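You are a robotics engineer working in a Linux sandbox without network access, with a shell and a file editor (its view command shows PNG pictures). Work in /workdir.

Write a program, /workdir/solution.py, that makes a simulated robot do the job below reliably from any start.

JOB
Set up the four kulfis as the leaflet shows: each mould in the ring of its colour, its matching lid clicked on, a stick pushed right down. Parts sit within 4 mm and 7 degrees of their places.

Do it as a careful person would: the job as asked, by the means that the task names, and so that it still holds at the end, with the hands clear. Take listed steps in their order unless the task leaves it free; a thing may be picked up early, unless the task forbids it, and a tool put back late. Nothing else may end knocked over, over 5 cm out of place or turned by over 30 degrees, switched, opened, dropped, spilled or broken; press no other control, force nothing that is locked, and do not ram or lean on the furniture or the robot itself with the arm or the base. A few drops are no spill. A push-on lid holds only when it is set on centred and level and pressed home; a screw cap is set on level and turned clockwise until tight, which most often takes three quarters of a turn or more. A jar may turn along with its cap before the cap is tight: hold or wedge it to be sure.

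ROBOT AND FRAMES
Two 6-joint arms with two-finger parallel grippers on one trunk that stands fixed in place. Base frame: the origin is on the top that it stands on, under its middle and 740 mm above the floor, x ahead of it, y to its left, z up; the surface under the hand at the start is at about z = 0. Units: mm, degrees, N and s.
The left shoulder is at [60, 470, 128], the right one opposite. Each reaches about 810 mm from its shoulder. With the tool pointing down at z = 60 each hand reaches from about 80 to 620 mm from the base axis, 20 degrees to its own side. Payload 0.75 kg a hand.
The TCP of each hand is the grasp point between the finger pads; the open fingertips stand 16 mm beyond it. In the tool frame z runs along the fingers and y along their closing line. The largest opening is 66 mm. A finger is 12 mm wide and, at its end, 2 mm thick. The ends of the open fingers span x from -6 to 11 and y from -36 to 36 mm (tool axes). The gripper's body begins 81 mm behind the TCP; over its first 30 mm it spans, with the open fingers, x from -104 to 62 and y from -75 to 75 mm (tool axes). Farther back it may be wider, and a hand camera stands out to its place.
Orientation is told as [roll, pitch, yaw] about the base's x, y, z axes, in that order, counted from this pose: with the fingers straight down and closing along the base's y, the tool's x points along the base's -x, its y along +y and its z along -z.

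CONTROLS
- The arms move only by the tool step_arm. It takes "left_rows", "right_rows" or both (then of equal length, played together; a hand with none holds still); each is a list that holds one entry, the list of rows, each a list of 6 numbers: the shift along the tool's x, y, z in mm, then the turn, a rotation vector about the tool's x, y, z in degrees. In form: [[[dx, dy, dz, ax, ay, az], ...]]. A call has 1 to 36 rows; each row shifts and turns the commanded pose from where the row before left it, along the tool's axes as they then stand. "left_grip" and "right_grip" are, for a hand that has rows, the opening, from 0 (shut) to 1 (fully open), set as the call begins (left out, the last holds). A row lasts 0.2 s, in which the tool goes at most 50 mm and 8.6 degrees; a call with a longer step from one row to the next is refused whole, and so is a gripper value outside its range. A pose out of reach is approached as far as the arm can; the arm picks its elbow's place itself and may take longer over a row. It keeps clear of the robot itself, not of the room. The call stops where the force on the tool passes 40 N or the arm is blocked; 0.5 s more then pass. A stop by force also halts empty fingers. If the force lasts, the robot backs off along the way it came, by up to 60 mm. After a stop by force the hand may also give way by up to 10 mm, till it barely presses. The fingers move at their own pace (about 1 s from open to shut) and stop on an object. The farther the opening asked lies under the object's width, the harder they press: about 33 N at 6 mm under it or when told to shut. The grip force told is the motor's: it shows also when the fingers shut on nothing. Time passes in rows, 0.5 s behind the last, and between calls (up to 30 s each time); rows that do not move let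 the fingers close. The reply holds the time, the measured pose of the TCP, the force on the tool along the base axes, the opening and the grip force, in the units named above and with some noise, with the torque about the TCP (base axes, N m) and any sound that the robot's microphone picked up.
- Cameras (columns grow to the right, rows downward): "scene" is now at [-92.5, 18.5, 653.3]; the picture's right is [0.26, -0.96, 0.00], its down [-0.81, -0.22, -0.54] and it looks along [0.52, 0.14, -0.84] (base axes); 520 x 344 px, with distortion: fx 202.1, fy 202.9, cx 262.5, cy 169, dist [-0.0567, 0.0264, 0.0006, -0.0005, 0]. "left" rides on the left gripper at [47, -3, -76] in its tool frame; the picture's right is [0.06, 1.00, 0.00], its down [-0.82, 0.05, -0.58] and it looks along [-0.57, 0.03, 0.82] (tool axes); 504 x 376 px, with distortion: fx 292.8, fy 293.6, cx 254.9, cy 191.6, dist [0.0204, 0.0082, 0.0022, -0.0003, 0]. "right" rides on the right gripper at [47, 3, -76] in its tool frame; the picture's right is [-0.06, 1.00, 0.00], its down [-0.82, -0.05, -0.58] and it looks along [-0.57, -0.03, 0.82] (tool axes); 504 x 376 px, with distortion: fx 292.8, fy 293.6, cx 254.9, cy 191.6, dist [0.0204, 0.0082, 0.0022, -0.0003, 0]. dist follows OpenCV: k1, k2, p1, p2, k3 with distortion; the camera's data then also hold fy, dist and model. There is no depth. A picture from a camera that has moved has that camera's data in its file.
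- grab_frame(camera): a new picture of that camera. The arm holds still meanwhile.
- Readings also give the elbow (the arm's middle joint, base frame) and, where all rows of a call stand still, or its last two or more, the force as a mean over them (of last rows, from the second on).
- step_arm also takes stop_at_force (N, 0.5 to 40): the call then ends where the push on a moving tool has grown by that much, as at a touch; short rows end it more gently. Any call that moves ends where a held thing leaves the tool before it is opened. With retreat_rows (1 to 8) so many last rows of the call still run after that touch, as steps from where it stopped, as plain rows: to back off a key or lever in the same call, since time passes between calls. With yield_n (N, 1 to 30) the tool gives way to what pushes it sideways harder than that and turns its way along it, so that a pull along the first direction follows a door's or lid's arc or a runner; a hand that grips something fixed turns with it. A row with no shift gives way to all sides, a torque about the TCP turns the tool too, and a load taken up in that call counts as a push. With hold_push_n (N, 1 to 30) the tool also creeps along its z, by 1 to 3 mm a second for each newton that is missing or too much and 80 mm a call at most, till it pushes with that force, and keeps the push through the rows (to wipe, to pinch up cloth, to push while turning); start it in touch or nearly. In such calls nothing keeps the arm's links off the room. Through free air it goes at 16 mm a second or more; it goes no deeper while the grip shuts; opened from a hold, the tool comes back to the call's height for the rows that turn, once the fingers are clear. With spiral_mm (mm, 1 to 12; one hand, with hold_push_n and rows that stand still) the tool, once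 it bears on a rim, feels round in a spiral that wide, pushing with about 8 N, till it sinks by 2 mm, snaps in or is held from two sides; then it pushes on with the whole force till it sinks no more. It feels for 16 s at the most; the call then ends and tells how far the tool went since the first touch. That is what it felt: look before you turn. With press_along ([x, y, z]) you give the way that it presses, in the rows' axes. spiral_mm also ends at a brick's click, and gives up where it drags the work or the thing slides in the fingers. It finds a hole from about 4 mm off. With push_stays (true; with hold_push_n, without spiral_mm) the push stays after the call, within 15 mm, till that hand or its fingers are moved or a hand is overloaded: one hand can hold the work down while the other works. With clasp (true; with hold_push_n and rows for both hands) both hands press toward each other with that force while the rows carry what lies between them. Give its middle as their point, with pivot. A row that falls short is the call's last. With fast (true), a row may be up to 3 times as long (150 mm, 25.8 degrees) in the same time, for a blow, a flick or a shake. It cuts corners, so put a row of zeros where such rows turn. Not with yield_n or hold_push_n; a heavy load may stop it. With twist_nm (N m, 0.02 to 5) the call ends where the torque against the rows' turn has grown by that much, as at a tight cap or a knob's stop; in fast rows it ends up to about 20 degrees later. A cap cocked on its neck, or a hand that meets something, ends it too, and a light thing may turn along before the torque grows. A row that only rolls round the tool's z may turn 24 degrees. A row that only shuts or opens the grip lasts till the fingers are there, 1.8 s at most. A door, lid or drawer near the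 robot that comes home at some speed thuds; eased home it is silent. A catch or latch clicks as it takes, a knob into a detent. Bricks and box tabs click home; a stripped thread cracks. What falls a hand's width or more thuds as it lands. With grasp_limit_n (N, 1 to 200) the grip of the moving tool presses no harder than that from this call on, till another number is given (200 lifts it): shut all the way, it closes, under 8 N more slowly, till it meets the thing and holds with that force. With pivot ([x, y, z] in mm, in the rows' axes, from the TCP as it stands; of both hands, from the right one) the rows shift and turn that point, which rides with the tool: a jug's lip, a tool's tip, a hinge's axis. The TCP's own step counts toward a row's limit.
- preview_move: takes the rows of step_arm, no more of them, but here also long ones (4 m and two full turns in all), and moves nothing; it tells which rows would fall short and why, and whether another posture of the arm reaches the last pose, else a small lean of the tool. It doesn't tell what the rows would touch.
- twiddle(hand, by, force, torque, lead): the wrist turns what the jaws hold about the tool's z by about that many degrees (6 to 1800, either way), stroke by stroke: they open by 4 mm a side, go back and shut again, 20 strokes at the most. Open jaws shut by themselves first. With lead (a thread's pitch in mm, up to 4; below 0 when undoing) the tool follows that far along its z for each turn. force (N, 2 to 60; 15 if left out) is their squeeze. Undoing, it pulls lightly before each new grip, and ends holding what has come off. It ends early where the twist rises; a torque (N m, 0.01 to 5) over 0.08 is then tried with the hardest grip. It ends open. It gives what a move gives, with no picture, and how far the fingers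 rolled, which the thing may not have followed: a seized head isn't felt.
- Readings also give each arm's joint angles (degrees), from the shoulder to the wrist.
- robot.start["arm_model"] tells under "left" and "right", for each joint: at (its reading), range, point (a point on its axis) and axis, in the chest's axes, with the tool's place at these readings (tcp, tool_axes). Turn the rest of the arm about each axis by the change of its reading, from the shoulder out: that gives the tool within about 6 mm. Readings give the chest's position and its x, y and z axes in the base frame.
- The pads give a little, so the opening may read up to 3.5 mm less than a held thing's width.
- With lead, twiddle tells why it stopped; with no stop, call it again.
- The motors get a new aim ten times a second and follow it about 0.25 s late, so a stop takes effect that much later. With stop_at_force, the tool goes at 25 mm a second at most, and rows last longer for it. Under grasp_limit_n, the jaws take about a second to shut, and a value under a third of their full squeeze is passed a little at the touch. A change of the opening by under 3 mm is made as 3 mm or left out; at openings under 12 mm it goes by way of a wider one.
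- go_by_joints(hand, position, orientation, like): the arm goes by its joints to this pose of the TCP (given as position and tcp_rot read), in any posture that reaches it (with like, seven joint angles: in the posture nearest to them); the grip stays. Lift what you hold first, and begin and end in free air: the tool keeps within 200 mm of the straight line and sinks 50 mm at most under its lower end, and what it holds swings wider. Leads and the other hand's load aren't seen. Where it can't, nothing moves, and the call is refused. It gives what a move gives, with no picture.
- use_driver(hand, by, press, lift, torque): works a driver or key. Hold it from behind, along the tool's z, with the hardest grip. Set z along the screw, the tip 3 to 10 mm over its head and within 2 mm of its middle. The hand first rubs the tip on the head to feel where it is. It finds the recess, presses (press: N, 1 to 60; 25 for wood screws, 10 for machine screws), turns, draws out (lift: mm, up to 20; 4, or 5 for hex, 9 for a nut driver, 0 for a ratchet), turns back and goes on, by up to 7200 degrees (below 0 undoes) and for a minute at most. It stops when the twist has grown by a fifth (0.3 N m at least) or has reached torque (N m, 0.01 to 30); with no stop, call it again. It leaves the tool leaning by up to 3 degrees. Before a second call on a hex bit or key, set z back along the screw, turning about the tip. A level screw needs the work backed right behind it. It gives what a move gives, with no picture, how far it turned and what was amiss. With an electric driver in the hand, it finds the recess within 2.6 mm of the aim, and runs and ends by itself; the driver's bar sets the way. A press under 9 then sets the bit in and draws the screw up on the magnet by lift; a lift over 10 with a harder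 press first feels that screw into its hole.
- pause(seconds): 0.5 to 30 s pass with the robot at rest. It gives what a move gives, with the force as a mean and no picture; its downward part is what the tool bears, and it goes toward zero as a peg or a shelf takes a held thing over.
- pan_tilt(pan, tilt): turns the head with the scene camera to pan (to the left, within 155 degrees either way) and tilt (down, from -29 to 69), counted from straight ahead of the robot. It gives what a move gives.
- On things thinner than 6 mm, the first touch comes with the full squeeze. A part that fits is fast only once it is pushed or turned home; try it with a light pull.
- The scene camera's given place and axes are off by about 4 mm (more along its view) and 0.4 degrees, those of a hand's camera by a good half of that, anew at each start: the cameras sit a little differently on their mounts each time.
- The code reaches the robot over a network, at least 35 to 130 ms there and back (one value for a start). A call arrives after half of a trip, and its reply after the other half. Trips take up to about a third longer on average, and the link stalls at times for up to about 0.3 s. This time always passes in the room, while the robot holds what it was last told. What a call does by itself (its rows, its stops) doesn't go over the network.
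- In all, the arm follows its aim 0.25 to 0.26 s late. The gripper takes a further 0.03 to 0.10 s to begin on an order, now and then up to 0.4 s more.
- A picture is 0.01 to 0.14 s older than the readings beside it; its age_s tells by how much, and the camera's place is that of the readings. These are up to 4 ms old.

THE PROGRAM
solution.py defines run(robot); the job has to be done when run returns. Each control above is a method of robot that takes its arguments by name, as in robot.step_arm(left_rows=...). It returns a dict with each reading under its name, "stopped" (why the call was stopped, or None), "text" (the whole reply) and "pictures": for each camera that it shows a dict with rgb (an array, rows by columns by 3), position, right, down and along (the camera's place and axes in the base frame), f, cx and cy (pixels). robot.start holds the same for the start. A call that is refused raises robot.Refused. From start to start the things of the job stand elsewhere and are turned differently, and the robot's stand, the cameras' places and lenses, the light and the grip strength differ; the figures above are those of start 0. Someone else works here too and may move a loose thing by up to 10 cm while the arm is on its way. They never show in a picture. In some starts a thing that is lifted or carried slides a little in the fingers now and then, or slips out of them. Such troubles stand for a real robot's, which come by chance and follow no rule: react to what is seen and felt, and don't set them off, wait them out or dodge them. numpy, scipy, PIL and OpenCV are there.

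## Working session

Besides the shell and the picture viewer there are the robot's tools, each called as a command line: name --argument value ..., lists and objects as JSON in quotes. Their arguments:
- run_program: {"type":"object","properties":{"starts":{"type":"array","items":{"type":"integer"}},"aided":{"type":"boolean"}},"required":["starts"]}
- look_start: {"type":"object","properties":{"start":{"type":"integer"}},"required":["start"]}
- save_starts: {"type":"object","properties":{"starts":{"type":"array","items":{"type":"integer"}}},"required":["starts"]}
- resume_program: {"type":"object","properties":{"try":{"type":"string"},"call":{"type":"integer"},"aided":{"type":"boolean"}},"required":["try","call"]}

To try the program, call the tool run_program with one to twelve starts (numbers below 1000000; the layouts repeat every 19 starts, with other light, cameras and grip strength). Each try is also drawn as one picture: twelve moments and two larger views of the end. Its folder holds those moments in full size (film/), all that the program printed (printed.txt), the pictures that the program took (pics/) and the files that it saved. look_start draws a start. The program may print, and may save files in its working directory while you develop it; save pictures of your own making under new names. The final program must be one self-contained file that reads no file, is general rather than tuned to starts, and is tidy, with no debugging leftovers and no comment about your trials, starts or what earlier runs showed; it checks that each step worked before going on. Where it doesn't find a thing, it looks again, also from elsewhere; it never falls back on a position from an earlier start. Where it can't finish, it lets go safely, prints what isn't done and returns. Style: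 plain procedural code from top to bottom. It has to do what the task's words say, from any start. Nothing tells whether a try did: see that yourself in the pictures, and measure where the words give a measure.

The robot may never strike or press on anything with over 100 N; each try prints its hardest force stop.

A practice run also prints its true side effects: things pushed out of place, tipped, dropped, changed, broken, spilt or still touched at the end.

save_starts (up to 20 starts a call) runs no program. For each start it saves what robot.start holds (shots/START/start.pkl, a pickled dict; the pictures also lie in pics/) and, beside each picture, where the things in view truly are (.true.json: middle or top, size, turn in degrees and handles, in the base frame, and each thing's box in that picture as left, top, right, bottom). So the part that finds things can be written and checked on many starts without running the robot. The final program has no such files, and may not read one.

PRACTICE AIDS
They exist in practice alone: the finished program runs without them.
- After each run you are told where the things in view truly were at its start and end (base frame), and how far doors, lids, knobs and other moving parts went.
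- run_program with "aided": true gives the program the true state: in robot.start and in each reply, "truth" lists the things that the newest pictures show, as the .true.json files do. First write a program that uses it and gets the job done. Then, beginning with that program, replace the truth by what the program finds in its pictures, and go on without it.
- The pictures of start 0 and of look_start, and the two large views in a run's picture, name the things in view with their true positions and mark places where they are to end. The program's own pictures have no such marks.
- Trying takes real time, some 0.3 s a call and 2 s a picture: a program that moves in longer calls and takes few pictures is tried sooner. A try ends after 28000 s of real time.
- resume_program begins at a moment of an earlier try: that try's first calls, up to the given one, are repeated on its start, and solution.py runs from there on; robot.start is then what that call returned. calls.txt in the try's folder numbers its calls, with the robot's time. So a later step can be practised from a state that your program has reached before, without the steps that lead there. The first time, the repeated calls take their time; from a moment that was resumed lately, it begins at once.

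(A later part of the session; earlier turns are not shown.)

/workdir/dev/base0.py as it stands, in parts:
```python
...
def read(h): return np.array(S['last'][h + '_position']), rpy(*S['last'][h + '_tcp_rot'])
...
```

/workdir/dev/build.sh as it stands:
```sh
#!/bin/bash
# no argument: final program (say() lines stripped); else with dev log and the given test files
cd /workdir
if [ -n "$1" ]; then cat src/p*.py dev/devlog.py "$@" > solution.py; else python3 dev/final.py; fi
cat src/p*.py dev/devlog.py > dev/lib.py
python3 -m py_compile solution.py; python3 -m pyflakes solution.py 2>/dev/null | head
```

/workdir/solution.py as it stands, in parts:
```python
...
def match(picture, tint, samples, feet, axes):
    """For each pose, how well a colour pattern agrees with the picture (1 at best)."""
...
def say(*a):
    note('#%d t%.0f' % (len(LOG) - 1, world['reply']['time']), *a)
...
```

```bash
cd /workdir && cat src/p8_handle.py src/p9_run.py dev/devlog.py dev/t_drop.py
```

```text
# ---------------------------------------------------------------- handling parts

def with_axis(held, axis):
    """The hold with the part's axis set, and its own y axis along the fingers' closing line."""
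    x = unit(np.cross([0.0, 1.0, 0.0], axis))
    return dict(held, axes=np.stack([x, np.cross(axis, x), axis], -1))


def holding(hand):
    """Whether the fingers still have their part; if not, it is noted as lost about here."""
    arm = arms[hand]
    if arm["held"] and not -4.5 < arm["gap"] - arm["held"]["width"] < 4.0:
        say('LOST', arm['held']['name'], arm['gap'])
        world["lost"][arm["held"]["name"]] = middle_of(in_base(hand))
        arm["held"] = None
    return arm["held"] is not None


def back_off(hand):
    tip, tool = hand_pose(hand)
    return slide(hand, tip - tool[:, 2] * STAND_OFF, tool, 16.0) or slide(hand, tip + UP * STAND_OFF, tool, 16.0)


def approach(hand, name, tilt):
    """Bring the open fingers round a part in stages, looking at it from each. True if they got there."""
    part, pictures = world["parts"][name], []
    hold = hold_of(part, tilt)
    azimuth = best_azimuth(hand, hold, part, True)[1]
    if azimuth is None:
        return False
    q, wide = joints_for(hand, *hand_at(hold, part, azimuth))[None], min(hold["width"] + 20, FULL_GAP)
    grip(hand, wide if finger_room(hand, q, wide, part)[0] > 7 else hold["width"] + 9)
    for back, shift in ((STAND_OFF, 5.0), (18.0, 3.0)):
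        tip, tool = hand_at(hold, part, azimuth)
        tip = tip - tool[:, 2] * back
        if not (slide(hand, tip, tool) if pictures else travel(hand, joints_for(hand, tip, tool))):
            break
        learn_bias(hand)
        pictures.append(take_picture(hand))
        seen = refit(part, pictures[-1:], shift)
        say('  pick look', back, seen['foot'] - part['foot'], 'tilt %.1f' % tilt_of(seen), '%.2f' % seen['support'], seen['seen'])
        if not plain(seen, 0.3):
            break
        part = world["parts"][name] = refit(seen, pictures, 2.0)
    else:
        tip, tool = hand_at(hold, part, azimuth)
        if name[0] == "stick" and tilt_of(part) > 45 and not arms[OTHER[hand]]["offering"]:
            arrived = touch_down(hand, tip + UP * 7, tool, 16.0)
        else:
            arrived = slide(hand, tip, tool, 6.0) and settle(hand, tip, tool, 1.5, 3) < 4
        if arrived:
            return True
    if pictures:
        back_off(hand)
    return False


def touch_down(hand, tip, tool, depth):
    """From this pose, let the hand down till it bears on something, by so much at the most."""
    if not slide(hand, tip, tool, 6.0):
        return False
    for sunk in np.arange(3.0, depth, 3.0):
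        if arms[hand]["force"][2] > 4:
            break
        slide(hand, tip - UP * sunk, tool, 6.0)
        say('   touch', sunk, hand_pose(hand)[0] - tip, 'F', arms[hand]['force'])
    return True


def take(hand, name, tilt):
    """Shut the fingers on the part that stands between them. True if they have it."""
    arm, part = arms[hand], world["parts"][name]
    hold = hold_of(part, tilt)
    opening = arm["gap"]
    if not -4.5 < grip(hand, 0.0) - hold["width"] < 3.0:
        say('MISSED', arm['gap'])
        grip(hand, opening)
        back_off(hand)
        return False
    tip, tool = hand_pose(hand)
    axis, height = unit(tool.T @ part["axes"][:, 2] * [1, 0, 1]), -hold["foot"] @ hold["axes"][:, 2]
    gripped = tool.T @ (part["foot"] + part["axes"][:, 2] * height - tip) * [1, 0, 1]
    arm["held"] = with_axis(dict(hold, foot=gripped - axis * height), axis)
    say('  gripped', arm['gap'], arm['held']['foot'] - hold['foot'])
    del world["parts"][name]
    world["seated"].pop(name, None)
    return True


def raise_part(hand):
    """Lift the held part straight up, clear of what it stands in. True if the hand still has it."""
    part, (tip, tool) = in_base(hand), hand_pose(hand)
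    in_stand = distance_to(world["stand"], part["foot"] * [1, 1, 0] + UP * 20) < 0
    slide(hand, tip + UP * max(40.0, (MOUTH[part["kind"]] + 20 - part["foot"][2]) * in_stand), tool, 8.0)
    return holding(hand)


def release(hand):
    """Open the fingers a little and note where the part is left."""
    part = in_base(hand)
    grip(hand, part["width"] + 8)
    arms[hand]["held"] = None
    world["parts"][part["name"]] = part


def pose_over(hand, goal, azimuth, height):
    """The hand's pose with its part's foot at this height over the goal."""
    return hand_at(arms[hand]["held"], dict(goal, foot=np.r_[goal["foot"][:2], height]), azimuth)


def put_down(hand, stop):
    """Lower the held part onto the table in this pose till it touches, and leave it."""
    azimuth, floor = best_azimuth(hand, arms[hand]["held"], stop, False)[1], stop["foot"][2]
    if azimuth is None or not travel(hand, joints_for(hand, *pose_over(hand, stop, azimuth, floor + 45))):
        return False
    touch_down(hand, *pose_over(hand, stop, azimuth, floor + 12), 22.0)
    if holding(hand):
        release(hand)
    back_off(hand)
    return True


def hand_over(giver, goal):
    """Offer the held part to the other hand, which takes it by its free end. True if that hand has it."""
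    arm, taker = arms[giver], OTHER[giver]
    hold, name, put = arm["held"], arm["held"]["name"], put_costs(taker, goal)
    cost, q, tilt = plan_meeting(giver, hold, np.minimum(put, np.where(np.abs(TILTS) < 50, 30.0, np.inf)))
    say('meeting', cost, q, tilt)
    if q is None or not travel(giver, q, 3) or not holding(giver):
        return False
    part = in_base(giver)
    world["parts"][name] = end_for_end(part) if name[0] == "stick" else part
    arm.update(held=None, offering=True)
    taken = any(look_for(taker, name, 65) and approach(taker, name, tilt) and take(taker, name, tilt) for _ in range(2))
    if taken:
        grip(giver, hold["width"] + 14)
        back_off(giver)
    arm.update(held=None if taken else hold, offering=False)
    world["parts"].pop(name, None)
    park(giver if taken else taker)
    return taken and holding(taker)


def watch(hand, colour, views):
    """The other hand looks at the held part and at what is to take it, from a new side. The hold is then corrected
    so that the part lies against it as the views show. False if one of the two isn't seen."""
    arm, part = arms[hand], in_base(hand)
    anchor = under(part["kind"], colour)
    aim = (seat(part["name"], colour)["foot"] * [1, 1, 0] + UP * MOUTH[part["kind"]] + part["foot"]) / 2
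    for _ in range(3):
        picture = look_at(OTHER[hand], aim, 180, 66, [anchor["name"], part["name"], "stand"],
                          [view["sight"] for view in views], 100.0)
        if not picture or not holding(hand):
            return False
        view = anchored(picture, anchor)
        views.append(dict(sight=picture["sight"]))
        if view is None:
            continue
        tip, tool = hand_pose(hand)
        view = dict(view, eye=(view["eye"] - tip) @ tool, axes=tool.T @ view["axes"])
        found = find_in_hand(arm["held"], view)
        say('  held', found['foot'] - arm['held']['foot'], turn_vector(found['axes'] @ arm['held']['axes'].T)[:2], '%.2f' % found['support'], found['seen'])
        if plain(found, 0.4):
            views[-1] = view
            both = fit(found, [view for view in views if "eye" in view][-2:], [3, 3, 3, 1.5, 3, 1.5], (6, 4, 2, 2))
            say('  joint', both['foot'] - arm['held']['foot'], turn_vector(both['axes'] @ arm['held']['axes'].T)[:2], '%.2f' % both['support'])
            agree = both["support"] > 0.85 * found["support"]
            held = both if agree else found
            arm["held"] = with_axis(held, held["axes"][:, 2])
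            if agree:
                return True
    return False


def find_in_hand(held, view):
    """The held part fitted to a view in the hand's frame: near where it is believed, else slid or swung in the grip."""
    spread = [5, 4, 5, 1.5, 5, 1.5]
    best = max((fit(held, [view], spread, reaches) for reaches in ((5, 3, 2, 2), (14, 10, 6, 4, 2, 2))), key=proof)
    for swing in (-10, 10, -20, 20, -32, 32) if best["support"] < SUPPORT[held["kind"]] + 0.05 else ():
        swung = dict(held, foot=about(1, swing) @ held["foot"], axes=about(1, swing) @ held["axes"])
        best = max(best, fit(swung, [view], spread, (16, 10, 6, 4, 2, 2)), key=proof)
    return best


def line_up(hand, colour):
    """Bring the held part just over its seat and true it up there by the other hand's camera. Returns the azimuth."""
    arm, kind = arms[hand], arms[hand]["held"]["kind"]
    goal, mouth, views = seat(arm["held"]["name"], colour), MOUTH[kind], []
    azimuth = best_azimuth(hand, arm["held"], goal, False)[1]
    if azimuth is None or not travel(hand, joints_for(hand, *pose_over(hand, goal, azimuth, mouth + 36))):
        return None
    arm["planned"] = [joints_for(hand, *pose_over(hand, goal, azimuth, z)) for z in np.linspace(HOME[kind], mouth, 4)]
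    lined = (holding(hand) and watch(hand, colour, views) and slide(hand, *pose_over(hand, goal, azimuth, mouth + 14))
             and holding(hand) and watch(hand, colour, views))
    arm["planned"] = []
    return azimuth if lined else None


def lower(hand, colour, azimuth):
    """Let the held part down into its seat. False if it bears on something before it is in."""
    arm, kind = arms[hand], arms[hand]["held"]["kind"]
    goal, bottom = seat(arm["held"]["name"], colour), DESCENT[kind][-1]
    if in_base(hand)["foot"][2] > MOUTH[kind]:
        tip, tool = pose_over(hand, goal, azimuth, MOUTH[kind] + 6)
        slide(hand, tip, tool, 6.0)
        learn_bias(hand)
        if not holding(hand) or settle(hand, tip, tool, 0.9, 6, arm["held"]["foot"], height_counts=False) > 4:
            return False
    for height in (*DESCENT[kind], bottom - 2, bottom - 4, bottom - 7):
        if holding(hand) and in_base(hand)["foot"][2] > max(height, bottom + 1.5):
            slide(hand, *pose_over(hand, goal, azimuth, height), 5.0)
            if holding(hand): say('   down', height, in_base(hand)['foot'] - goal['foot'] * [1, 1, 0], 'F', arm['force'])
            if arm["force"][2] > 6:
                break
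    return holding(hand) and in_base(hand)["foot"][2] < MOUTH[kind] - {"mould": 32, "lid": 2.5, "stick": 12}[kind]


def bear_down(hand, tip, tool, most, travel_limit):
    """From this pose, press straight down harder and harder: till a snap is heard, the force is most, or the hand
    has sunk by travel_limit. Then ease off. True if a snap was heard."""
    arm = arms[hand]
    q = joints_for(hand, tip, tool)
    _, _, joints, axes = chain(hand, q + arm["zero"])
    give = -np.cross(axes, tip - joints)[:, 2] / 1000 / STIFFNESS
    for force in np.arange(6.0, most + 12, 3.5):
        command = q + sag(hand, q) + arm["bias"] + give * force
        went = send(hand, [*np.linspace(arm["command"], command, 4)[1:], command])
        say('   press', force, hand_pose(hand)[0] - tip, 'F', arm['force'], world['heard'])
        if not went or "snap" in world["heard"] or arm["force"][2] > most or hand_pose(hand)[0][2] < tip[2] - travel_limit:
            break
    send(hand, np.linspace(arm["command"], arm["q"] + sag(hand, arm["q"]) + arm["bias"], 7)[1:])
    return "snap" in world["heard"]


def drive_home(hand, kind):
    """With the part in its seat: push a stick to the bottom, press a lid on beside its hub. Then let go.
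    False if the lid did not click."""
    tip, tool = hand_pose(hand)
    if kind == "stick":
        bear_down(hand, tip, tool, 10.0, 14.0)
    if holding(hand):
        release(hand)
    clicked = kind != "lid" or "snap" in world["heard"] or bear_down(hand, tip - UP * 1.5, tool, 35.0, 9.0)
    back_off(hand)
    return clicked


def insert(hand, colour):
    """Bring the held part into its seat, in a few goes if need be. True once it is in."""
    for _ in range(3):
        azimuth = line_up(hand, colour)
        world["heard"] = ""
        if azimuth is not None and lower(hand, colour, azimuth):
            return True
        say('NOT IN', azimuth)
        if not holding(hand) or (in_base(hand)["foot"][2] < MOUTH[arms[hand]["held"]["kind"]] + 25 and not raise_part(hand)):
            return False
        check_stand(OTHER[hand], colour)
        park(OTHER[hand])
    return False


def let_go(hand):
    """Leave what the hand holds on the bare table, or failing that as low as it gets."""
    if not holding(hand):
        return
    part = in_base(hand)
    standing = [dict(part, foot=spot, axes=np.eye(3)) for spot in bare_spots(part)]
    if not any(holding(hand) and put_down(hand, stop) for stop in stopovers(part) + standing) and holding(hand):
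        release(hand)
        back_off(hand)
# ---------------------------------------------------------------- the job

def find_stand():
    """With the arms out of the way, find the stand by the head camera, or else by a hand's."""
    robot = world["robot"]
    for pan, tilt in ((8, 55), (25, 50), (-12, 50), (8, 42)):
        take_readings(robot.pan_tilt(pan=pan, tilt=tilt))
        picture = take_picture("scene")
        world.setdefault("overview", picture)
        stand = search_stand(picture)
        if stand["score"] > 0.4:
            return stand
    for spot in TABLE_SPOTS:
        hand = nearest_hand(np.r_[spot, 0.0])
        picture = look_at(hand, np.r_[spot, 40.0], 340, 30)
        stand = search_stand(picture) if picture else dict(score=0.0)
        park(hand)
        if stand["score"] > 0.5:
            return stand
    return None


def nearest_hand(place):
    return min(HANDS, key=lambda hand: length(place - shoulder(hand)))


def prepare():
    """Find the stand, true up the arms on it, and find the parts. False if there is no working without more."""
    for _ in range(2):
        for hand in HANDS:
            park(hand)
        world["stand"] = find_stand()
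        if world["stand"] and calibrate():
            sweep([(kind, colour) for kind in ("lid", "mould") for colour in COLOURS] + STICKS)
            world["sockets"] = [dict(kind="socket", foot=part["foot"] * [1, 1, 0], axes=np.eye(3))
                                for part in world["parts"].values() if part["kind"] == "stick"]
            return True
    return False


def part_for(kind, colour):
    """The name of the part for this kulfi; of the sticks, the one that is in it, else a lost one, else the nearest."""
    if kind != "stick":
        return kind, colour
    ring, parts = seat(STICKS[0], colour)["foot"], world["parts"]
    usable = [name for name in STICKS if world["seated"].get(name, colour) == colour]
    return min(usable, key=lambda name: (name not in world["seated"], name in parts and length(parts[name]["foot"] - ring)))


def finish_seated(name):
    """A part that is in its seat but not home: come down on it with the handier hand and drive it home."""
    part = world["parts"][name]
    for hand in HANDS:
        park(hand)
    costs = {hand: tilt_costs(hand, part, part, True) + (TILTS / 25) ** 2 for hand in HANDS}
    hand = min(HANDS, key=lambda h: costs[h].min())
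    colour, tilt = world["seated"][name], TILTS[costs[hand].argmin()]
    world["heard"] = ""
    if not approach(hand, name, tilt):
        return hand, False
    if name[0] == "lid":
        grip(hand, GRASP["lid"][2] + 8)
    elif take(hand, name, tilt):
        held, tool = arms[hand]["held"], hand_pose(hand)[1]
        lower(hand, colour, np.degrees(np.arctan2(*(tool @ held["axes"])[1::-1, 0])))
    else:
        return hand, False
    return hand, drive_home(hand, name[0])


def fetch(name, colour, may_relay):
    """Take a loose part and bring it into its seat, or to a stop on the way. Returns the hand, and True if it is home."""
    hand = nearest_hand(world["parts"][name]["foot"])
    for _ in range(5):
        park(OTHER[hand])
        if name not in world["parts"]:
            break
        if not locate(hand, name):
            continue
        goal = seat(name, colour)
        route = plan_route(world["parts"][name], goal, may_relay)
        if route is None:
            break
        if route["hand"] != hand:
            hand = route["hand"]
            continue
        world["parts"][name] = route["part"]
        if not (approach(hand, name, route["tilt"]) and take(hand, name, route["tilt"])):
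            continue
        if raise_part(hand):
            if route["to"] == "other hand" and hand_over(hand, goal):
                hand, route["to"] = OTHER[hand], "seat"
            if route["to"] == "seat" and insert(hand, colour):
                return hand, drive_home(hand, name[0])
            if route["to"] == "table" and holding(hand) and put_down(hand, route["stop"]):
                continue
        let_go(hand)
        break
    return hand, False


def deliver(name, colour, may_relay):
    """One go at getting a part home. True if it is seen there."""
    say('=====', name, colour)
    if name not in world["parts"] and not sweep([name], world["lost"].get(name, world["stand"]["foot"])):
        return False
    hand, driven = finish_seated(name) if name in world["seated"] else fetch(name, colour, may_relay)
    ring = seat(name, colour)["foot"][:2]
    last = middle_of(world["parts"][name]) if name in world["parts"] else world["lost"].get(name, np.r_[ring, 0.0])
    if length(last[:2] - ring) > 30:
        return False
    world["parts"].pop(name, None)
    world["seated"].pop(name, None)
    world["lost"][name] = last
    rise = inspect(OTHER[hand], name, colour)
    if rise is not None and (driven if name[0] == "lid" else rise < 3):
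        world["done"].add(name)
    return name in world["done"]


def fill(kind):
    """Give every kulfi its part of this kind, awkward ones first. True if all four are home."""
    def awkwardness(colour):
        part = world["parts"].get(part_for(kind, colour))
        far = length(seat((kind, colour), colour)["foot"] - shoulder(nearest_hand(part["foot"]))) if part else 0.0
        return far + 1000 * (part is not None and tilt_of(part) > 45)

    queue, tried = sorted(COLOURS, key=awkwardness, reverse=True), set()
    for _ in range(14):
        colour = queue.pop(0)
        if not deliver(part_for(kind, colour), colour, kind == "stick" or colour in tried or not queue):
            queue.append(colour)
        tried.add(colour)
        if not queue:
            return True
    return False


def run(robot):
    wake(robot)
    try:
        if prepare():
            all(fill(kind) for kind in ("mould", "lid", "stick"))
        for hand in HANDS:
            let_go(hand)
            park(hand)
    except robot.Refused as refusal:
        print("A call was refused:", refusal)
    home = {(name[0], world["seated"][name]) for name in world["done"]}
    missing = [f"{colour} {kind}" for kind in HOME for colour in COLOURS if (kind, colour) not in home]
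    print("Not done: " + ", ".join(missing) if missing else "All four kulfis are set up.")



import pickle, time, builtins
LOGFILE = open('log.txt', 'w') if __name__ != 'lib' else None
def note(*a): builtins.print(*a, file=LOGFILE, flush=True)
np.set_printoptions(precision=2, suppress=True, linewidth=190)
LOG = []
SNAPS = []
def spy(robot):
    class Spy:
        Refused = robot.Refused
        start = robot.start
        def __getattr__(self, name):
            f = getattr(robot, name)
            def call(**kw):
                r = f(**kw)
                extra = {k: v for k, v in r.items() if k not in robot.start and 'allow' not in k and 'mean force' not in k and 'so far' not in k and k not in ('taken', 'truth')}
                if r.get('stopped') or extra: note('   !! #%d' % len(LOG), name, r.get('stopped'), extra)
                if 'truth' in r: world['truth'] = r['truth']
                LOG.append(dict(call=name, kw=kw, r={k: v for k, v in r.items() if k != 'text'}, parts=dict(world['parts']), stand=world['stand'], world={k: (v.copy() if k in ('home', 'white') else v) for k, v in world.items() if k not in ('robot', 'reply', 'parts', 'stand', 'truth', 'overview')},
                                arms={h: {k: (v.copy() if hasattr(v, 'copy') else v) for k, v in arms[h].items()} for h in arms}))
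                return r
            return call
    LOG.append(dict(call='start', r=robot.start))
    return Spy()
def dump():
    LOG[0]['overview'] = world.get('overview')
    pickle.dump(LOG, open('log.pkl', 'wb'))
def say(*a):
    note('#%d t%.0f' % (len(LOG) - 1, world['reply']['time']), *a)
def thing(name):
    return [t for t in world['robot'].start['truth'] if t['name'] == name][0]
NAMES = dict(mango='yellow', pistachio='green', rose='pink', chocolate='brown')
def true_parts(truth):
    out = {}; n = 0
    for t in truth:
        w = t['name'].split()
        if w[-1] not in ('mould', 'lid', 'stick'): continue
        kind = w[-1]; tint = NAMES.get(w[0], w[0]) if kind != 'stick' else 'wood'
        axes = about(2, t['yaw']) @ about(1, t['tilt'])
        name = (kind, tint) if kind != 'stick' else (kind, n); n += kind == 'stick'
        out[name] = dict(kind=kind, tint=tint, axes=axes, foot=np.array(t['centre']) - axes[:, 2] * HEIGHT[kind] / 2, t=t)
    return out

def restore(robot, run, call):
    """state just before call + 1 of an earlier try"""
    L = pickle.load(open(f'/workdir/runs/{run}/log.pkl', 'rb')); e = L[call + 1]
    world.clear(); world.update(e['world'], robot=spy(robot), parts=dict(e['parts']), stand=e['stand'], overview=L[0]['overview'], reply=L[call]['r'])
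    for h in HANDS: arms[h] = e['arms'][h]
    LOG[:] = [dict(x, r={k: v for k, v in x['r'].items() if k != 'pictures'}) if i else x for i, x in enumerate(L[:call + 1])]

# dev test: parts are let go in mid-carry
_send, _run = send, run
DROPPED, DROP_P = set(), dict(mould=0.5, lid=0.75, stick=0.75)
def send(hand, commands, **options):
    arm = arms[hand]; held = arm['held']
    if held and not options and len(commands) > 6 and held['name'] not in DROPPED and length(np.diff(chain(hand, np.array(commands))[0], axis=0)).max() > 20:
        DROPPED.add(held['name'])
        if RNG.random() < DROP_P[held['kind']]:
            k = int(RNG.integers(2, min(len(commands) - 1, 10)))
            _send(hand, commands[:k]); say('DROP', held['name'], 'row', k, 'of', len(commands), in_base(hand)['foot'], 'tilt %.0f' % tilt_of(in_base(hand)))
            _send(hand, commands[k:k + 3], **{hand + '_grip': 1.0})
            take_readings(world['robot'].pause(seconds=1.5)); arm['command'] = arm['command']
            _send(hand, [arm['command']] * 2, **{hand + '_grip': 0.0}); arm['gap'] = 0.0
            return False
    return _send(hand, commands, **options)
_sweep = sweep
def sweep(names, around=None):
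    ok = _sweep(names, around)
    if around is not None:
        p = world['parts'].get(names[0])
        say('FOUND' if ok else 'NOTFOUND', names[0], *((p['foot'] + p['axes'][:, 2] * HEIGHT[p['kind']] / 2, 'tilt %.0f' % tilt_of(p), '%.2f' % p['support'], p['seen']) if p else ()))
        for k, t in true_parts(world.get('truth', [])).items():
            if k == names[0] or k[0] == names[0][0] == 'stick' and t['t']['tilt'] > 8: say('   true', k, t['t']['centre'], 'tilt', t['t']['tilt'])
    return ok
def fill(kind):
    queue = [c for c in COLOURS if kind == 'mould' or (('mould' if kind == 'lid' else 'lid'), c) in world['done']]
    for c in queue:
        any(deliver(part_for(kind, c), c, True) for _ in range(4))
    return True
def run(robot):
    global RNG
    RNG = np.random.default_rng(int(abs(robot.start['left_position'][0]) * 10))
    try: _run(spy(robot))
    finally: dump()
```

```bash
cd /workdir && cat > dev/final.py <<'E'
"""Build the final solution.py from src: say() lines are removed."""
import glob, re
pieces = []
for f in sorted(glob.glob('/workdir/src/p*.py')):
    lines = [l for l in open(f).read().strip('\n').split('\n') if not re.match(r'\s*(if [^:]*: )?say\(', l)]
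    pieces.append('\n'.join(lines))
text = '\n\n\n'.join(pieces) + '\n'
assert 'say(' not in text
open('/workdir/solution.py', 'w').write(text)
print(len(text.split('\n')), 'lines; longest', max(map(len, text.split('\n'))))
E
dev/build.sh; tail -20 solution.py
```

```text
1665 lines; longest 125
            queue.append(colour)
        tried.add(colour)
        if not queue:
            return True
    return False


def run(robot):
    wake(robot)
    try:
        if prepare():
            all(fill(kind) for kind in ("mould", "lid", "stick"))
        for hand in HANDS:
            let_go(hand)
            park(hand)
    except robot.Refused as refusal:
        print("A call was refused:", refusal)
    home = {(name[0], world["seated"][name]) for name in world["done"]}
    missing = [f"{colour} {kind}" for kind in HOME for colour in COLOURS if (kind, colour) not in home]
    print("Not done: " + ", ".join(missing) if missing else "All four kulfis are set up.")
```

```bash
cd /workdir && for s in 0 3 6; do echo "##### $s"; grep -E "=====|DROP|FOUND|true|route|meeting|MISSED|LOST|NOT IN|!!|inspect" runs/014_start$s/log.txt | cut -c1-170; done
```

```text
##### 0
#54 t108 ===== ('mould', 'yellow') yellow
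#56 t112 route ('mould', 'yellow') [292.64 499.23  15.7 ] tilt 84 5.9 left 50.0 seat None
#85 t160   inspect ('mould', 'yellow') [-0.45  0.84 -1.6 ] tilt 0.3 0.67 114
#85 t160 ===== ('mould', 'green') green
#89 t169 route ('mould', 'green') [362.34 426.22   8.28] tilt 0 0.1 left 0.0 seat None
   !! #99 step_arm stopped in row 4 (left hand): the held thing left the tool; the commanded pose is now the measured one {'stopped in row 4 (left hand)': 'the held thing
#99 t184 DROP ('mould', 'green') row 9 of 16 [380.5  390.01 117.04] tilt 1
##### 3
#54 t113 ===== ('mould', 'yellow') yellow
#56 t115 route ('mould', 'yellow') [340.64 327.38   7.71] tilt 0 0.0 left 0.0 seat None
#85 t165   inspect ('mould', 'yellow') [ 1.48  1.24 -1.23] tilt 0.3 0.83 116
#85 t165 ===== ('mould', 'green') green
#89 t173 route ('mould', 'green') [406.03 285.85   6.88] tilt 1 0.0 left 0.0 seat None
#99 t186 DROP ('mould', 'green') row 3 of 10 [386.16 257.45 104.78] tilt 1
   !! #100 step_arm None {'heard': 'thud'}
#102 t191 NOT IN None
#102 t191 LOST ('mould', 'green') 0.0
#102 t191 ===== ('mould', 'green') green
#105 t194 FOUND ('mould', 'green') [349.49 216.93  19.67] tilt 83 0.85 163
#105 t194    true ('mould', 'green') [354.0, 216.0, 20.0] tilt 84
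#107 t197 route ('mould', 'green') [389.48 222.99  14.51] tilt 84 inf left -170.0 seat None
#107 t197 ===== ('mould', 'green') green
#109 t199 route ('mould', 'green') [389.33 222.87  14.38] tilt 83 inf left -170.0 seat None
#109 t199 ===== ('mould', 'green') green
#111 t201 route ('mould', 'green') [389.5  222.84  14.32] tilt 83 inf left -170.0 seat None
#111 t201 ===== ('mould', 'pink') pink
#113 t205 route ('mould', 'pink') [250.17 305.91  14.83] tilt 82 5.2 left -60.0 seat None
#137 t249   inspect ('mould', 'pink') [-0.47  1.19 -0.57] tilt 0.5 0.63 116
#137 t249 ===== ('mould', 'brown') brown
#141 t258 route ('mould', 'brown') [370.44 454.04  13.92] tilt 84 2.7 left 50.0 seat None
#153 t275 DROP ('mould', 'brown') row 5 of 36 [370.46 437.51 135.68] tilt 86
   !! #154 step_arm None {'heard': 'thud'}
#156 t280 NOT IN None
#156 t280 LOST ('mould', 'brown') 0.0
#156 t280 ===== ('mould', 'brown') brown
#159 t285 FOUND ('mould', 'brown') [363.74 526.8   20.11] tilt 83 0.78 142
#159 t285    true ('mould', 'brown') [369.0, 527.0, 20.0] tilt 84
#161 t287 route ('mould', 'brown') [366.37 487.18  15.14] tilt 84 3.4 left 60.0 seat None
   !! #171 step_arm stopped in row 6 (left hand): the held thing left the tool; the commanded pose is now the measured one {'stopped in row 6 (left hand)': 'the held thin
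#171 t303 NOT IN None
#171 t303 LOST ('mould', 'brown') 0.0
#171 t303 ===== ('mould', 'brown') brown
#174 t308 FOUND ('mould', 'brown') [360.78 570.32  20.18] tilt 88 0.67 169
#174 t308    true ('mould', 'brown') [367.0, 572.0, 20.0] tilt 84
#176 t310 route ('mould', 'brown') [364.38 532.56  15.  ] tilt 84 6.4 left -60.0 seat None
#206 t360   inspect ('mould', 'brown') [ 0.41  1.58 -0.71] tilt 0.1 0.80 117
#206 t360 ===== ('lid', 'yellow') yellow
#209 t368 route ('lid', 'yellow') [ 261.86 -251.62    9.21] tilt 0 1.4 right 30.0 seat None
   !! #237 step_arm None {'heard': 'snap'}
#241 t423   inspect ('lid', 'yellow') [ 1.16 -0.55 -0.55] tilt 0.5 0.89 135
#241 t423 ===== ('lid', 'pink') pink
#245 t431 route ('lid', 'pink') [ 265.18 -112.15    9.06] tilt 0 1.9 left -40.0 seat None
#248 t440 route ('lid', 'pink') [ 266.02 -110.39   10.34] tilt 0 0.3 left 20.0 seat None
#258 t456 DROP ('lid', 'pink') row 7 of 12 [333.65  14.77 136.  ] tilt 0
   !! #259 step_arm None {'heard': 'thud'}
#261 t461 NOT IN None
#261 t461 LOST ('lid', 'pink') 0.0
#261 t461 ===== ('lid', 'pink') pink
#264 t465 FOUND ('lid', 'pink') [373.39  30.06  12.18] tilt 1 0.87 135
#264 t465    true ('lid', 'pink') [378.0, 28.0, 11.0] tilt 0
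#266 t468 route ('lid', 'pink') [374.74  28.7    0.25] tilt 0 0.1 left 0.0 seat None
   !! #292 step_arm None {'heard': 'snap'}
#296 t520   inspect ('lid', 'pink') [-2.23 -1.46  0.54] tilt 0.9 0.78 135
#296 t520 ===== ('lid', 'brown') brown
#299 t525 route ('lid', 'brown') [ 334.26 -265.29    8.46] tilt 0 3.3 right 50.0 seat None
#311 t544 DROP ('lid', 'brown') row 9 of 29 [ 338.28 -162.34  158.53] tilt 23
#314 t549 NOT IN None
#314 t549 LOST ('lid', 'brown') 0.0
#314 t549 ===== ('lid', 'brown') brown
#317 t552 FOUND ('lid', 'brown') [ 315.04 -166.69   19.71] tilt 164 0.87 80
#317 t552    true ('lid', 'brown') [317.0, -168.0, 26.0] tilt 16
#319 t555 route ('lid', 'brown') [ 312.16 -166.89   28.79] tilt 164 14.1 right 170.0 other hand None
#328 t568 meeting 2.983014516527071 [ 37.68  37.65  68.52  84.48  90.38 -36.94] -40.0
#341 t591 MISSED 0.0
   !! #350 step_arm None {'heard': 'thud'}
#351 t609 ===== ('lid', 'brown') brown
#358 t618 FOUND ('lid', 'brown') [344.75 -62.02  12.36] tilt 171 0.82 86
#360 t621 route ('lid', 'brown') [346.96 -61.6   21.71] tilt 179 14.0 right 180.0 other hand None
#370 t635 meeting 3.360222312645671 [ 45.19  20.97 100.94  96.66  77.03  -1.27] -40.0
   !! #409 step_arm None {'heard': 'snap'}
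#413 t712   inspect ('lid', 'brown') [ 0.53  0.06 -0.32] tilt 0.3 0.88 135
#415 t716   inspect ('lid', 'brown') [ 0.33  0.78 -0.56] tilt 0.4 0.87 135
#415 t716 ===== ('stick', 3) yellow
#418 t722 route ('stick', 3) [ 438.72 -144.59    7.42] tilt 0 0.7 right 30.0 seat None
#429 t736 DROP ('stick', 3) row 2 of 15 [ 437.54 -144.11  105.45] tilt 0
#432 t742 NOT IN None
#432 t742 LOST ('stick', 3) 0.0
#432 t742 ===== ('stick', 3) yellow
#443 t757 FOUND ('stick', 3) [ 440.57 -146.1    64.65] tilt 3 0.95 60
#443 t757    true ('stick', 3) [440.0, -265.0, 67.0] tilt 0
#446 t763 route ('stick', 3) [ 439.48 -141.2     5.83] tilt 4 0.8 right 30.0 seat None
#487 t827   inspect ('stick', 3) [-0.81  0.09 -0.25] tilt 0.0 0.82 28
#487 t827 ===== ('stick', 2) pink
#491 t836 route ('stick', 2) [ 439.8  -182.29    6.44] tilt 0 2.6 right 50.0 seat None
#504 t857 DROP ('stick', 2) row 8 of 29 [ 397.55 -125.91  119.84] tilt 18
   !! #505 step_arm None {'heard': 'thud'}
#507 t862 NOT IN None
#507 t862 LOST ('stick', 2) 0.0
#507 t862 ===== ('stick', 2) pink
#510 t865 FOUND ('stick', 2) [ 505.91 -143.01    6.43] tilt 84 0.94 84
#510 t865    true ('stick', 1) [507.0, -143.0, 8.0] tilt 95
#510 t865    true ('stick', 2) [440.0, -225.0, 67.0] tilt 0
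#512 t868 route ('stick', 2) [ 556.31 -160.68    3.79] tilt 84 inf left -170.0 seat None
#512 t868 ===== ('stick', 2) pink
#514 t871 route ('stick', 2) [ 555.23 -160.08    4.84] tilt 82 inf left -170.0 seat None
#514 t871 ===== ('stick', 2) pink
#516 t873 route ('stick', 2) [ 551.78 -159.1     7.  ] tilt 83 inf left -170.0 seat None
#516 t873 ===== ('stick', 2) brown
#518 t875 route ('stick', 2) [ 550.24 -157.93    8.51] tilt 82 inf left -170.0 seat None
#518 t875 ===== ('stick', 2) brown
#520 t878 route ('stick', 2) [ 548.73 -157.47    9.48] tilt 82 inf left -170.0 seat None
#520 t878 ===== ('stick', 2) brown
#522 t880 route ('stick', 2) [ 548.02 -157.26    9.51] tilt 80 inf left -170.0 seat None
#522 t880 ===== ('stick', 2) brown
#524 t882 route ('stick', 2) [ 546.96 -156.85   11.  ] tilt 81 inf left -170.0 seat None
##### 6
#50 t110 ===== ('mould', 'yellow') yellow
#53 t115 route ('mould', 'yellow') [337.41 363.84   8.2 ] tilt 1 2.0 left 40.0 seat None
#64 t131 DROP ('mould', 'yellow') row 9 of 23 [438.64 260.94 124.05] tilt 10
#67 t136 NOT IN None
#67 t136 LOST ('mould', 'yellow') 0.0
#67 t136 ===== ('mould', 'yellow') yellow
#70 t139 FOUND ('mould', 'yellow') [545.75 267.02  20.6 ] tilt 86 0.80 159
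#70 t139    true ('mould', 'yellow') [551.0, 260.0, 19.0] tilt 84
#72 t142 route ('mould', 'yellow') [511.79 246.98  15.91] tilt 85 inf left -170.0 seat None
#72 t142 ===== ('mould', 'yellow') yellow
#74 t144 route ('mould', 'yellow') [511.57 247.28  16.25] tilt 85 inf left -170.0 seat None
#74 t144 ===== ('mould', 'yellow') yellow
#76 t146 route ('mould', 'yellow') [511.7  247.16  16.3 ] tilt 85 inf left -170.0 seat None
#76 t146 ===== ('mould', 'green') green
#78 t149 route ('mould', 'green') [421.37 224.04   7.58] tilt 1 0.3 left 20.0 seat None
#106 t199   inspect ('mould', 'green') [ 1.   -0.77 -0.54] tilt 0.6 0.79 118
#106 t199 ===== ('mould', 'pink') pink
#110 t206 route ('mould', 'pink') [327.49 197.78   7.51] tilt 0 0.0 left 10.0 seat None
#120 t220 DROP ('mould', 'pink') row 6 of 10 [347.79  78.78 115.04] tilt 0
#123 t225 NOT IN None
#123 t225 LOST ('mould', 'pink') 0.0
#125 t228   inspect ('mould', 'pink') [ 0.04  0.31 -0.49] tilt 0.0 0.12 118
#127 t234   inspect ('mould', 'pink') [ 2.45 -0.96 -1.04] tilt 0.5 0.43 98
#129 t243   inspect ('mould', 'pink') [ 0.65 -1.34 -0.09] tilt 0.1 0.11 117
#131 t250   inspect ('mould', 'pink') [1.54 0.83 0.59] tilt 0.4 0.13 113
#131 t250 ===== ('mould', 'pink') pink
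#134 t256 FOUND ('mould', 'pink') [443.99 110.57  43.7 ] tilt 1 0.75 163
#134 t256    true ('mould', 'pink') [448.0, 111.0, 40.0] tilt 0
#138 t264 route ('mould', 'pink') [446.87 116.81  -1.01] tilt 1 0.0 left 10.0 seat None
   !! #148 step_arm stopped in row 6 (left hand): the held thing left the tool; the commanded pose is now the measured one {'heard': 'thud', 'stopped in row 6 (left hand)
#148 t279 NOT IN None
#148 t279 LOST ('mould', 'pink') 0.0
#148 t279 ===== ('mould', 'pink') pink
#151 t282 FOUND ('mould', 'pink') [520.94 176.93  20.82] tilt 84 0.83 159
#151 t282    true ('mould', 'pink') [523.0, 170.0, 20.0] tilt 84
#153 t285 route ('mould', 'pink') [521.07 137.34  15.16] tilt 84 inf left -170.0 seat None
#153 t285 ===== ('mould', 'pink') pink
#155 t288 route ('mould', 'pink') [521.27 137.35  15.23] tilt 84 inf left -170.0 seat None
#155 t288 ===== ('mould', 'brown') brown
#157 t291 route ('mould', 'brown') [446.73 377.26  16.25] tilt 84 3.0 left -40.0 seat None
#170 t308 DROP ('mould', 'brown') row 4 of 23 [455.9  340.59 135.8 ] tilt 81
   !! #171 step_arm None {'heard': 'thud'}
#173 t313 NOT IN None
#173 t313 LOST ('mould', 'brown') 0.0
#173 t313 ===== ('mould', 'brown') brown
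#178 t319 FOUND ('mould', 'brown') [459.29 413.81  19.26] tilt 84 0.90 158
#178 t319    true ('mould', 'brown') [466.0, 409.0, 20.0] tilt 84
#180 t322 route ('mould', 'brown') [460.03 373.87  14.7 ] tilt 84 4.9 left 50.0 seat None
#207 t374   inspect ('mould', 'brown') [-0.95 -1.59 -0.65] tilt 0.1 0.86 116
#207 t374 ===== ('lid', 'green') green
#210 t383 route ('lid', 'green') [ 416.01 -238.38    8.95] tilt 0 0.2 right 20.0 seat None
#223 t398 DROP ('lid', 'green') row 6 of 9 [ 399.04 -110.76  127.52] tilt 0
#226 t404 NOT IN None
#226 t404 LOST ('lid', 'green') 0.0
#229 t408   inspect ('lid', 'green') [-1.23 -3.04  1.08] tilt 6.6 0.28 132
#231 t415   inspect ('lid', 'green') [ 0.1   0.97 -1.37] tilt 0.9 0.11 135
#233 t424   inspect ('lid', 'green') [-0.35 -3.78  0.87] tilt 3.3 0.17 131
#236 t434   inspect ('lid', 'green') [-0.41  4.65 -1.61] tilt 5.7 0.27 135
#236 t434 ===== ('lid', 'green') green
#250 t458 FOUND ('lid', 'green') [ 400.33 -108.41   57.81] tilt 1 0.77 116
#250 t458    true ('lid', 'green') [399.0, -113.0, 60.0] tilt 0
#252 t461 route ('lid', 'green') [ 400.42 -110.32   49.14] tilt 0 0.0 right 10.0 seat None
   !! #279 step_arm None {'heard': 'snap'}
#283 t511   inspect ('lid', 'green') [ 0.52 -0.51 -0.44] tilt 0.7 0.77 136
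#283 t511 ===== ('lid', 'brown') brown
#287 t519 route ('lid', 'brown') [ 441.59 -379.93    8.65] tilt 0 0.9 right 20.0 seat None
#300 t534 DROP ('lid', 'brown') row 2 of 21 [ 443.   -377.34  111.17] tilt 0
   !! #301 step_arm None {'heard': 'thud'}
#303 t540 NOT IN None
#303 t540 LOST ('lid', 'brown') 0.0
#303 t540 ===== ('lid', 'brown') brown
#306 t543 FOUND ('lid', 'brown') [ 441.65 -378.67   20.4 ] tilt 0 0.89 132
#306 t543    true ('lid', 'brown') [439.0, -382.0, 20.0] tilt 0
#308 t546 route ('lid', 'brown') [ 442.25 -378.57    8.85] tilt 0 0.9 right 20.0 seat None
   !! #341 step_arm None {'heard': 'snap'}
#345 t602   inspect ('lid', 'brown') [ 0.15 -0.79 -0.42] tilt 0.6 0.93 134
#345 t602 ===== ('stick', 3) green
#349 t610 route ('stick', 3) [ 493.76 -240.07    7.85] tilt 0 0.1 right 10.0 seat None
#360 t624 DROP ('stick', 3) row 5 of 10 [ 454.15 -149.18  129.7 ] tilt 0
   !! #361 step_arm None {'heard': 'thud'}
#363 t629 NOT IN None
#363 t629 LOST ('stick', 3) 0.0
#363 t629 ===== ('stick', 3) green
#366 t632 FOUND ('stick', 3) [ 362.37 -186.12   49.89] tilt 92 1.00 48
#366 t632    true ('stick', 0) [390.0, -179.0, 3.0] tilt 90
#366 t632    true ('stick', 3) [490.0, -365.0, 67.0] tilt 0
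#368 t634 route ('stick', 3) [ 335.72 -202.49   15.06] tilt 94 3.0 right -60.0 seat None
#376 t645 MISSED 0.0
#381 t651 route ('stick', 3) [ 438.12 -156.28    7.72] tilt 87 3.2 right -60.0 seat None
#389 t660 MISSED 0.0
#394 t666 route ('stick', 3) [ 440.33 -155.38    5.93] tilt 86 3.2 right -60.0 seat None
#402 t676 MISSED 0.0
#407 t681 route ('stick', 3) [ 487.5  -255.27    7.86] tilt 2 0.4 right 10.0 seat None
#447 t748   inspect ('stick', 3) [ 0.27 -1.19  0.75] tilt 0.2 0.82 28
#447 t748 ===== ('stick', 2) brown
#451 t756 route ('stick', 2) [ 480.83 -291.14    0.44] tilt 3 0.5 right 30.0 seat None
#461 t771 DROP ('stick', 2) row 9 of 17 [ 451.71 -108.01  140.51] tilt 2
   !! #462 step_arm None {'heard': 'thud'}
#464 t776 NOT IN None
#464 t776 LOST ('stick', 2) 0.0
#464 t776 ===== ('stick', 2) brown
#487 t813 FOUND ('stick', 2) [ 466.59 -331.5    64.13] tilt 2 0.92 61
#487 t813    true ('stick', 0) [388.0, -169.0, 3.0] tilt 90
#487 t813    true ('stick', 2) [366.0, -158.0, 8.0] tilt 95
#489 t815 route ('stick', 2) [ 470.89 -333.43    5.94] tilt 3 0.4 right 30.0 seat None
#529 t881   inspect ('stick', 2) [ 0.09 -0.1  -0.21] tilt 0.3 0.96 28
```

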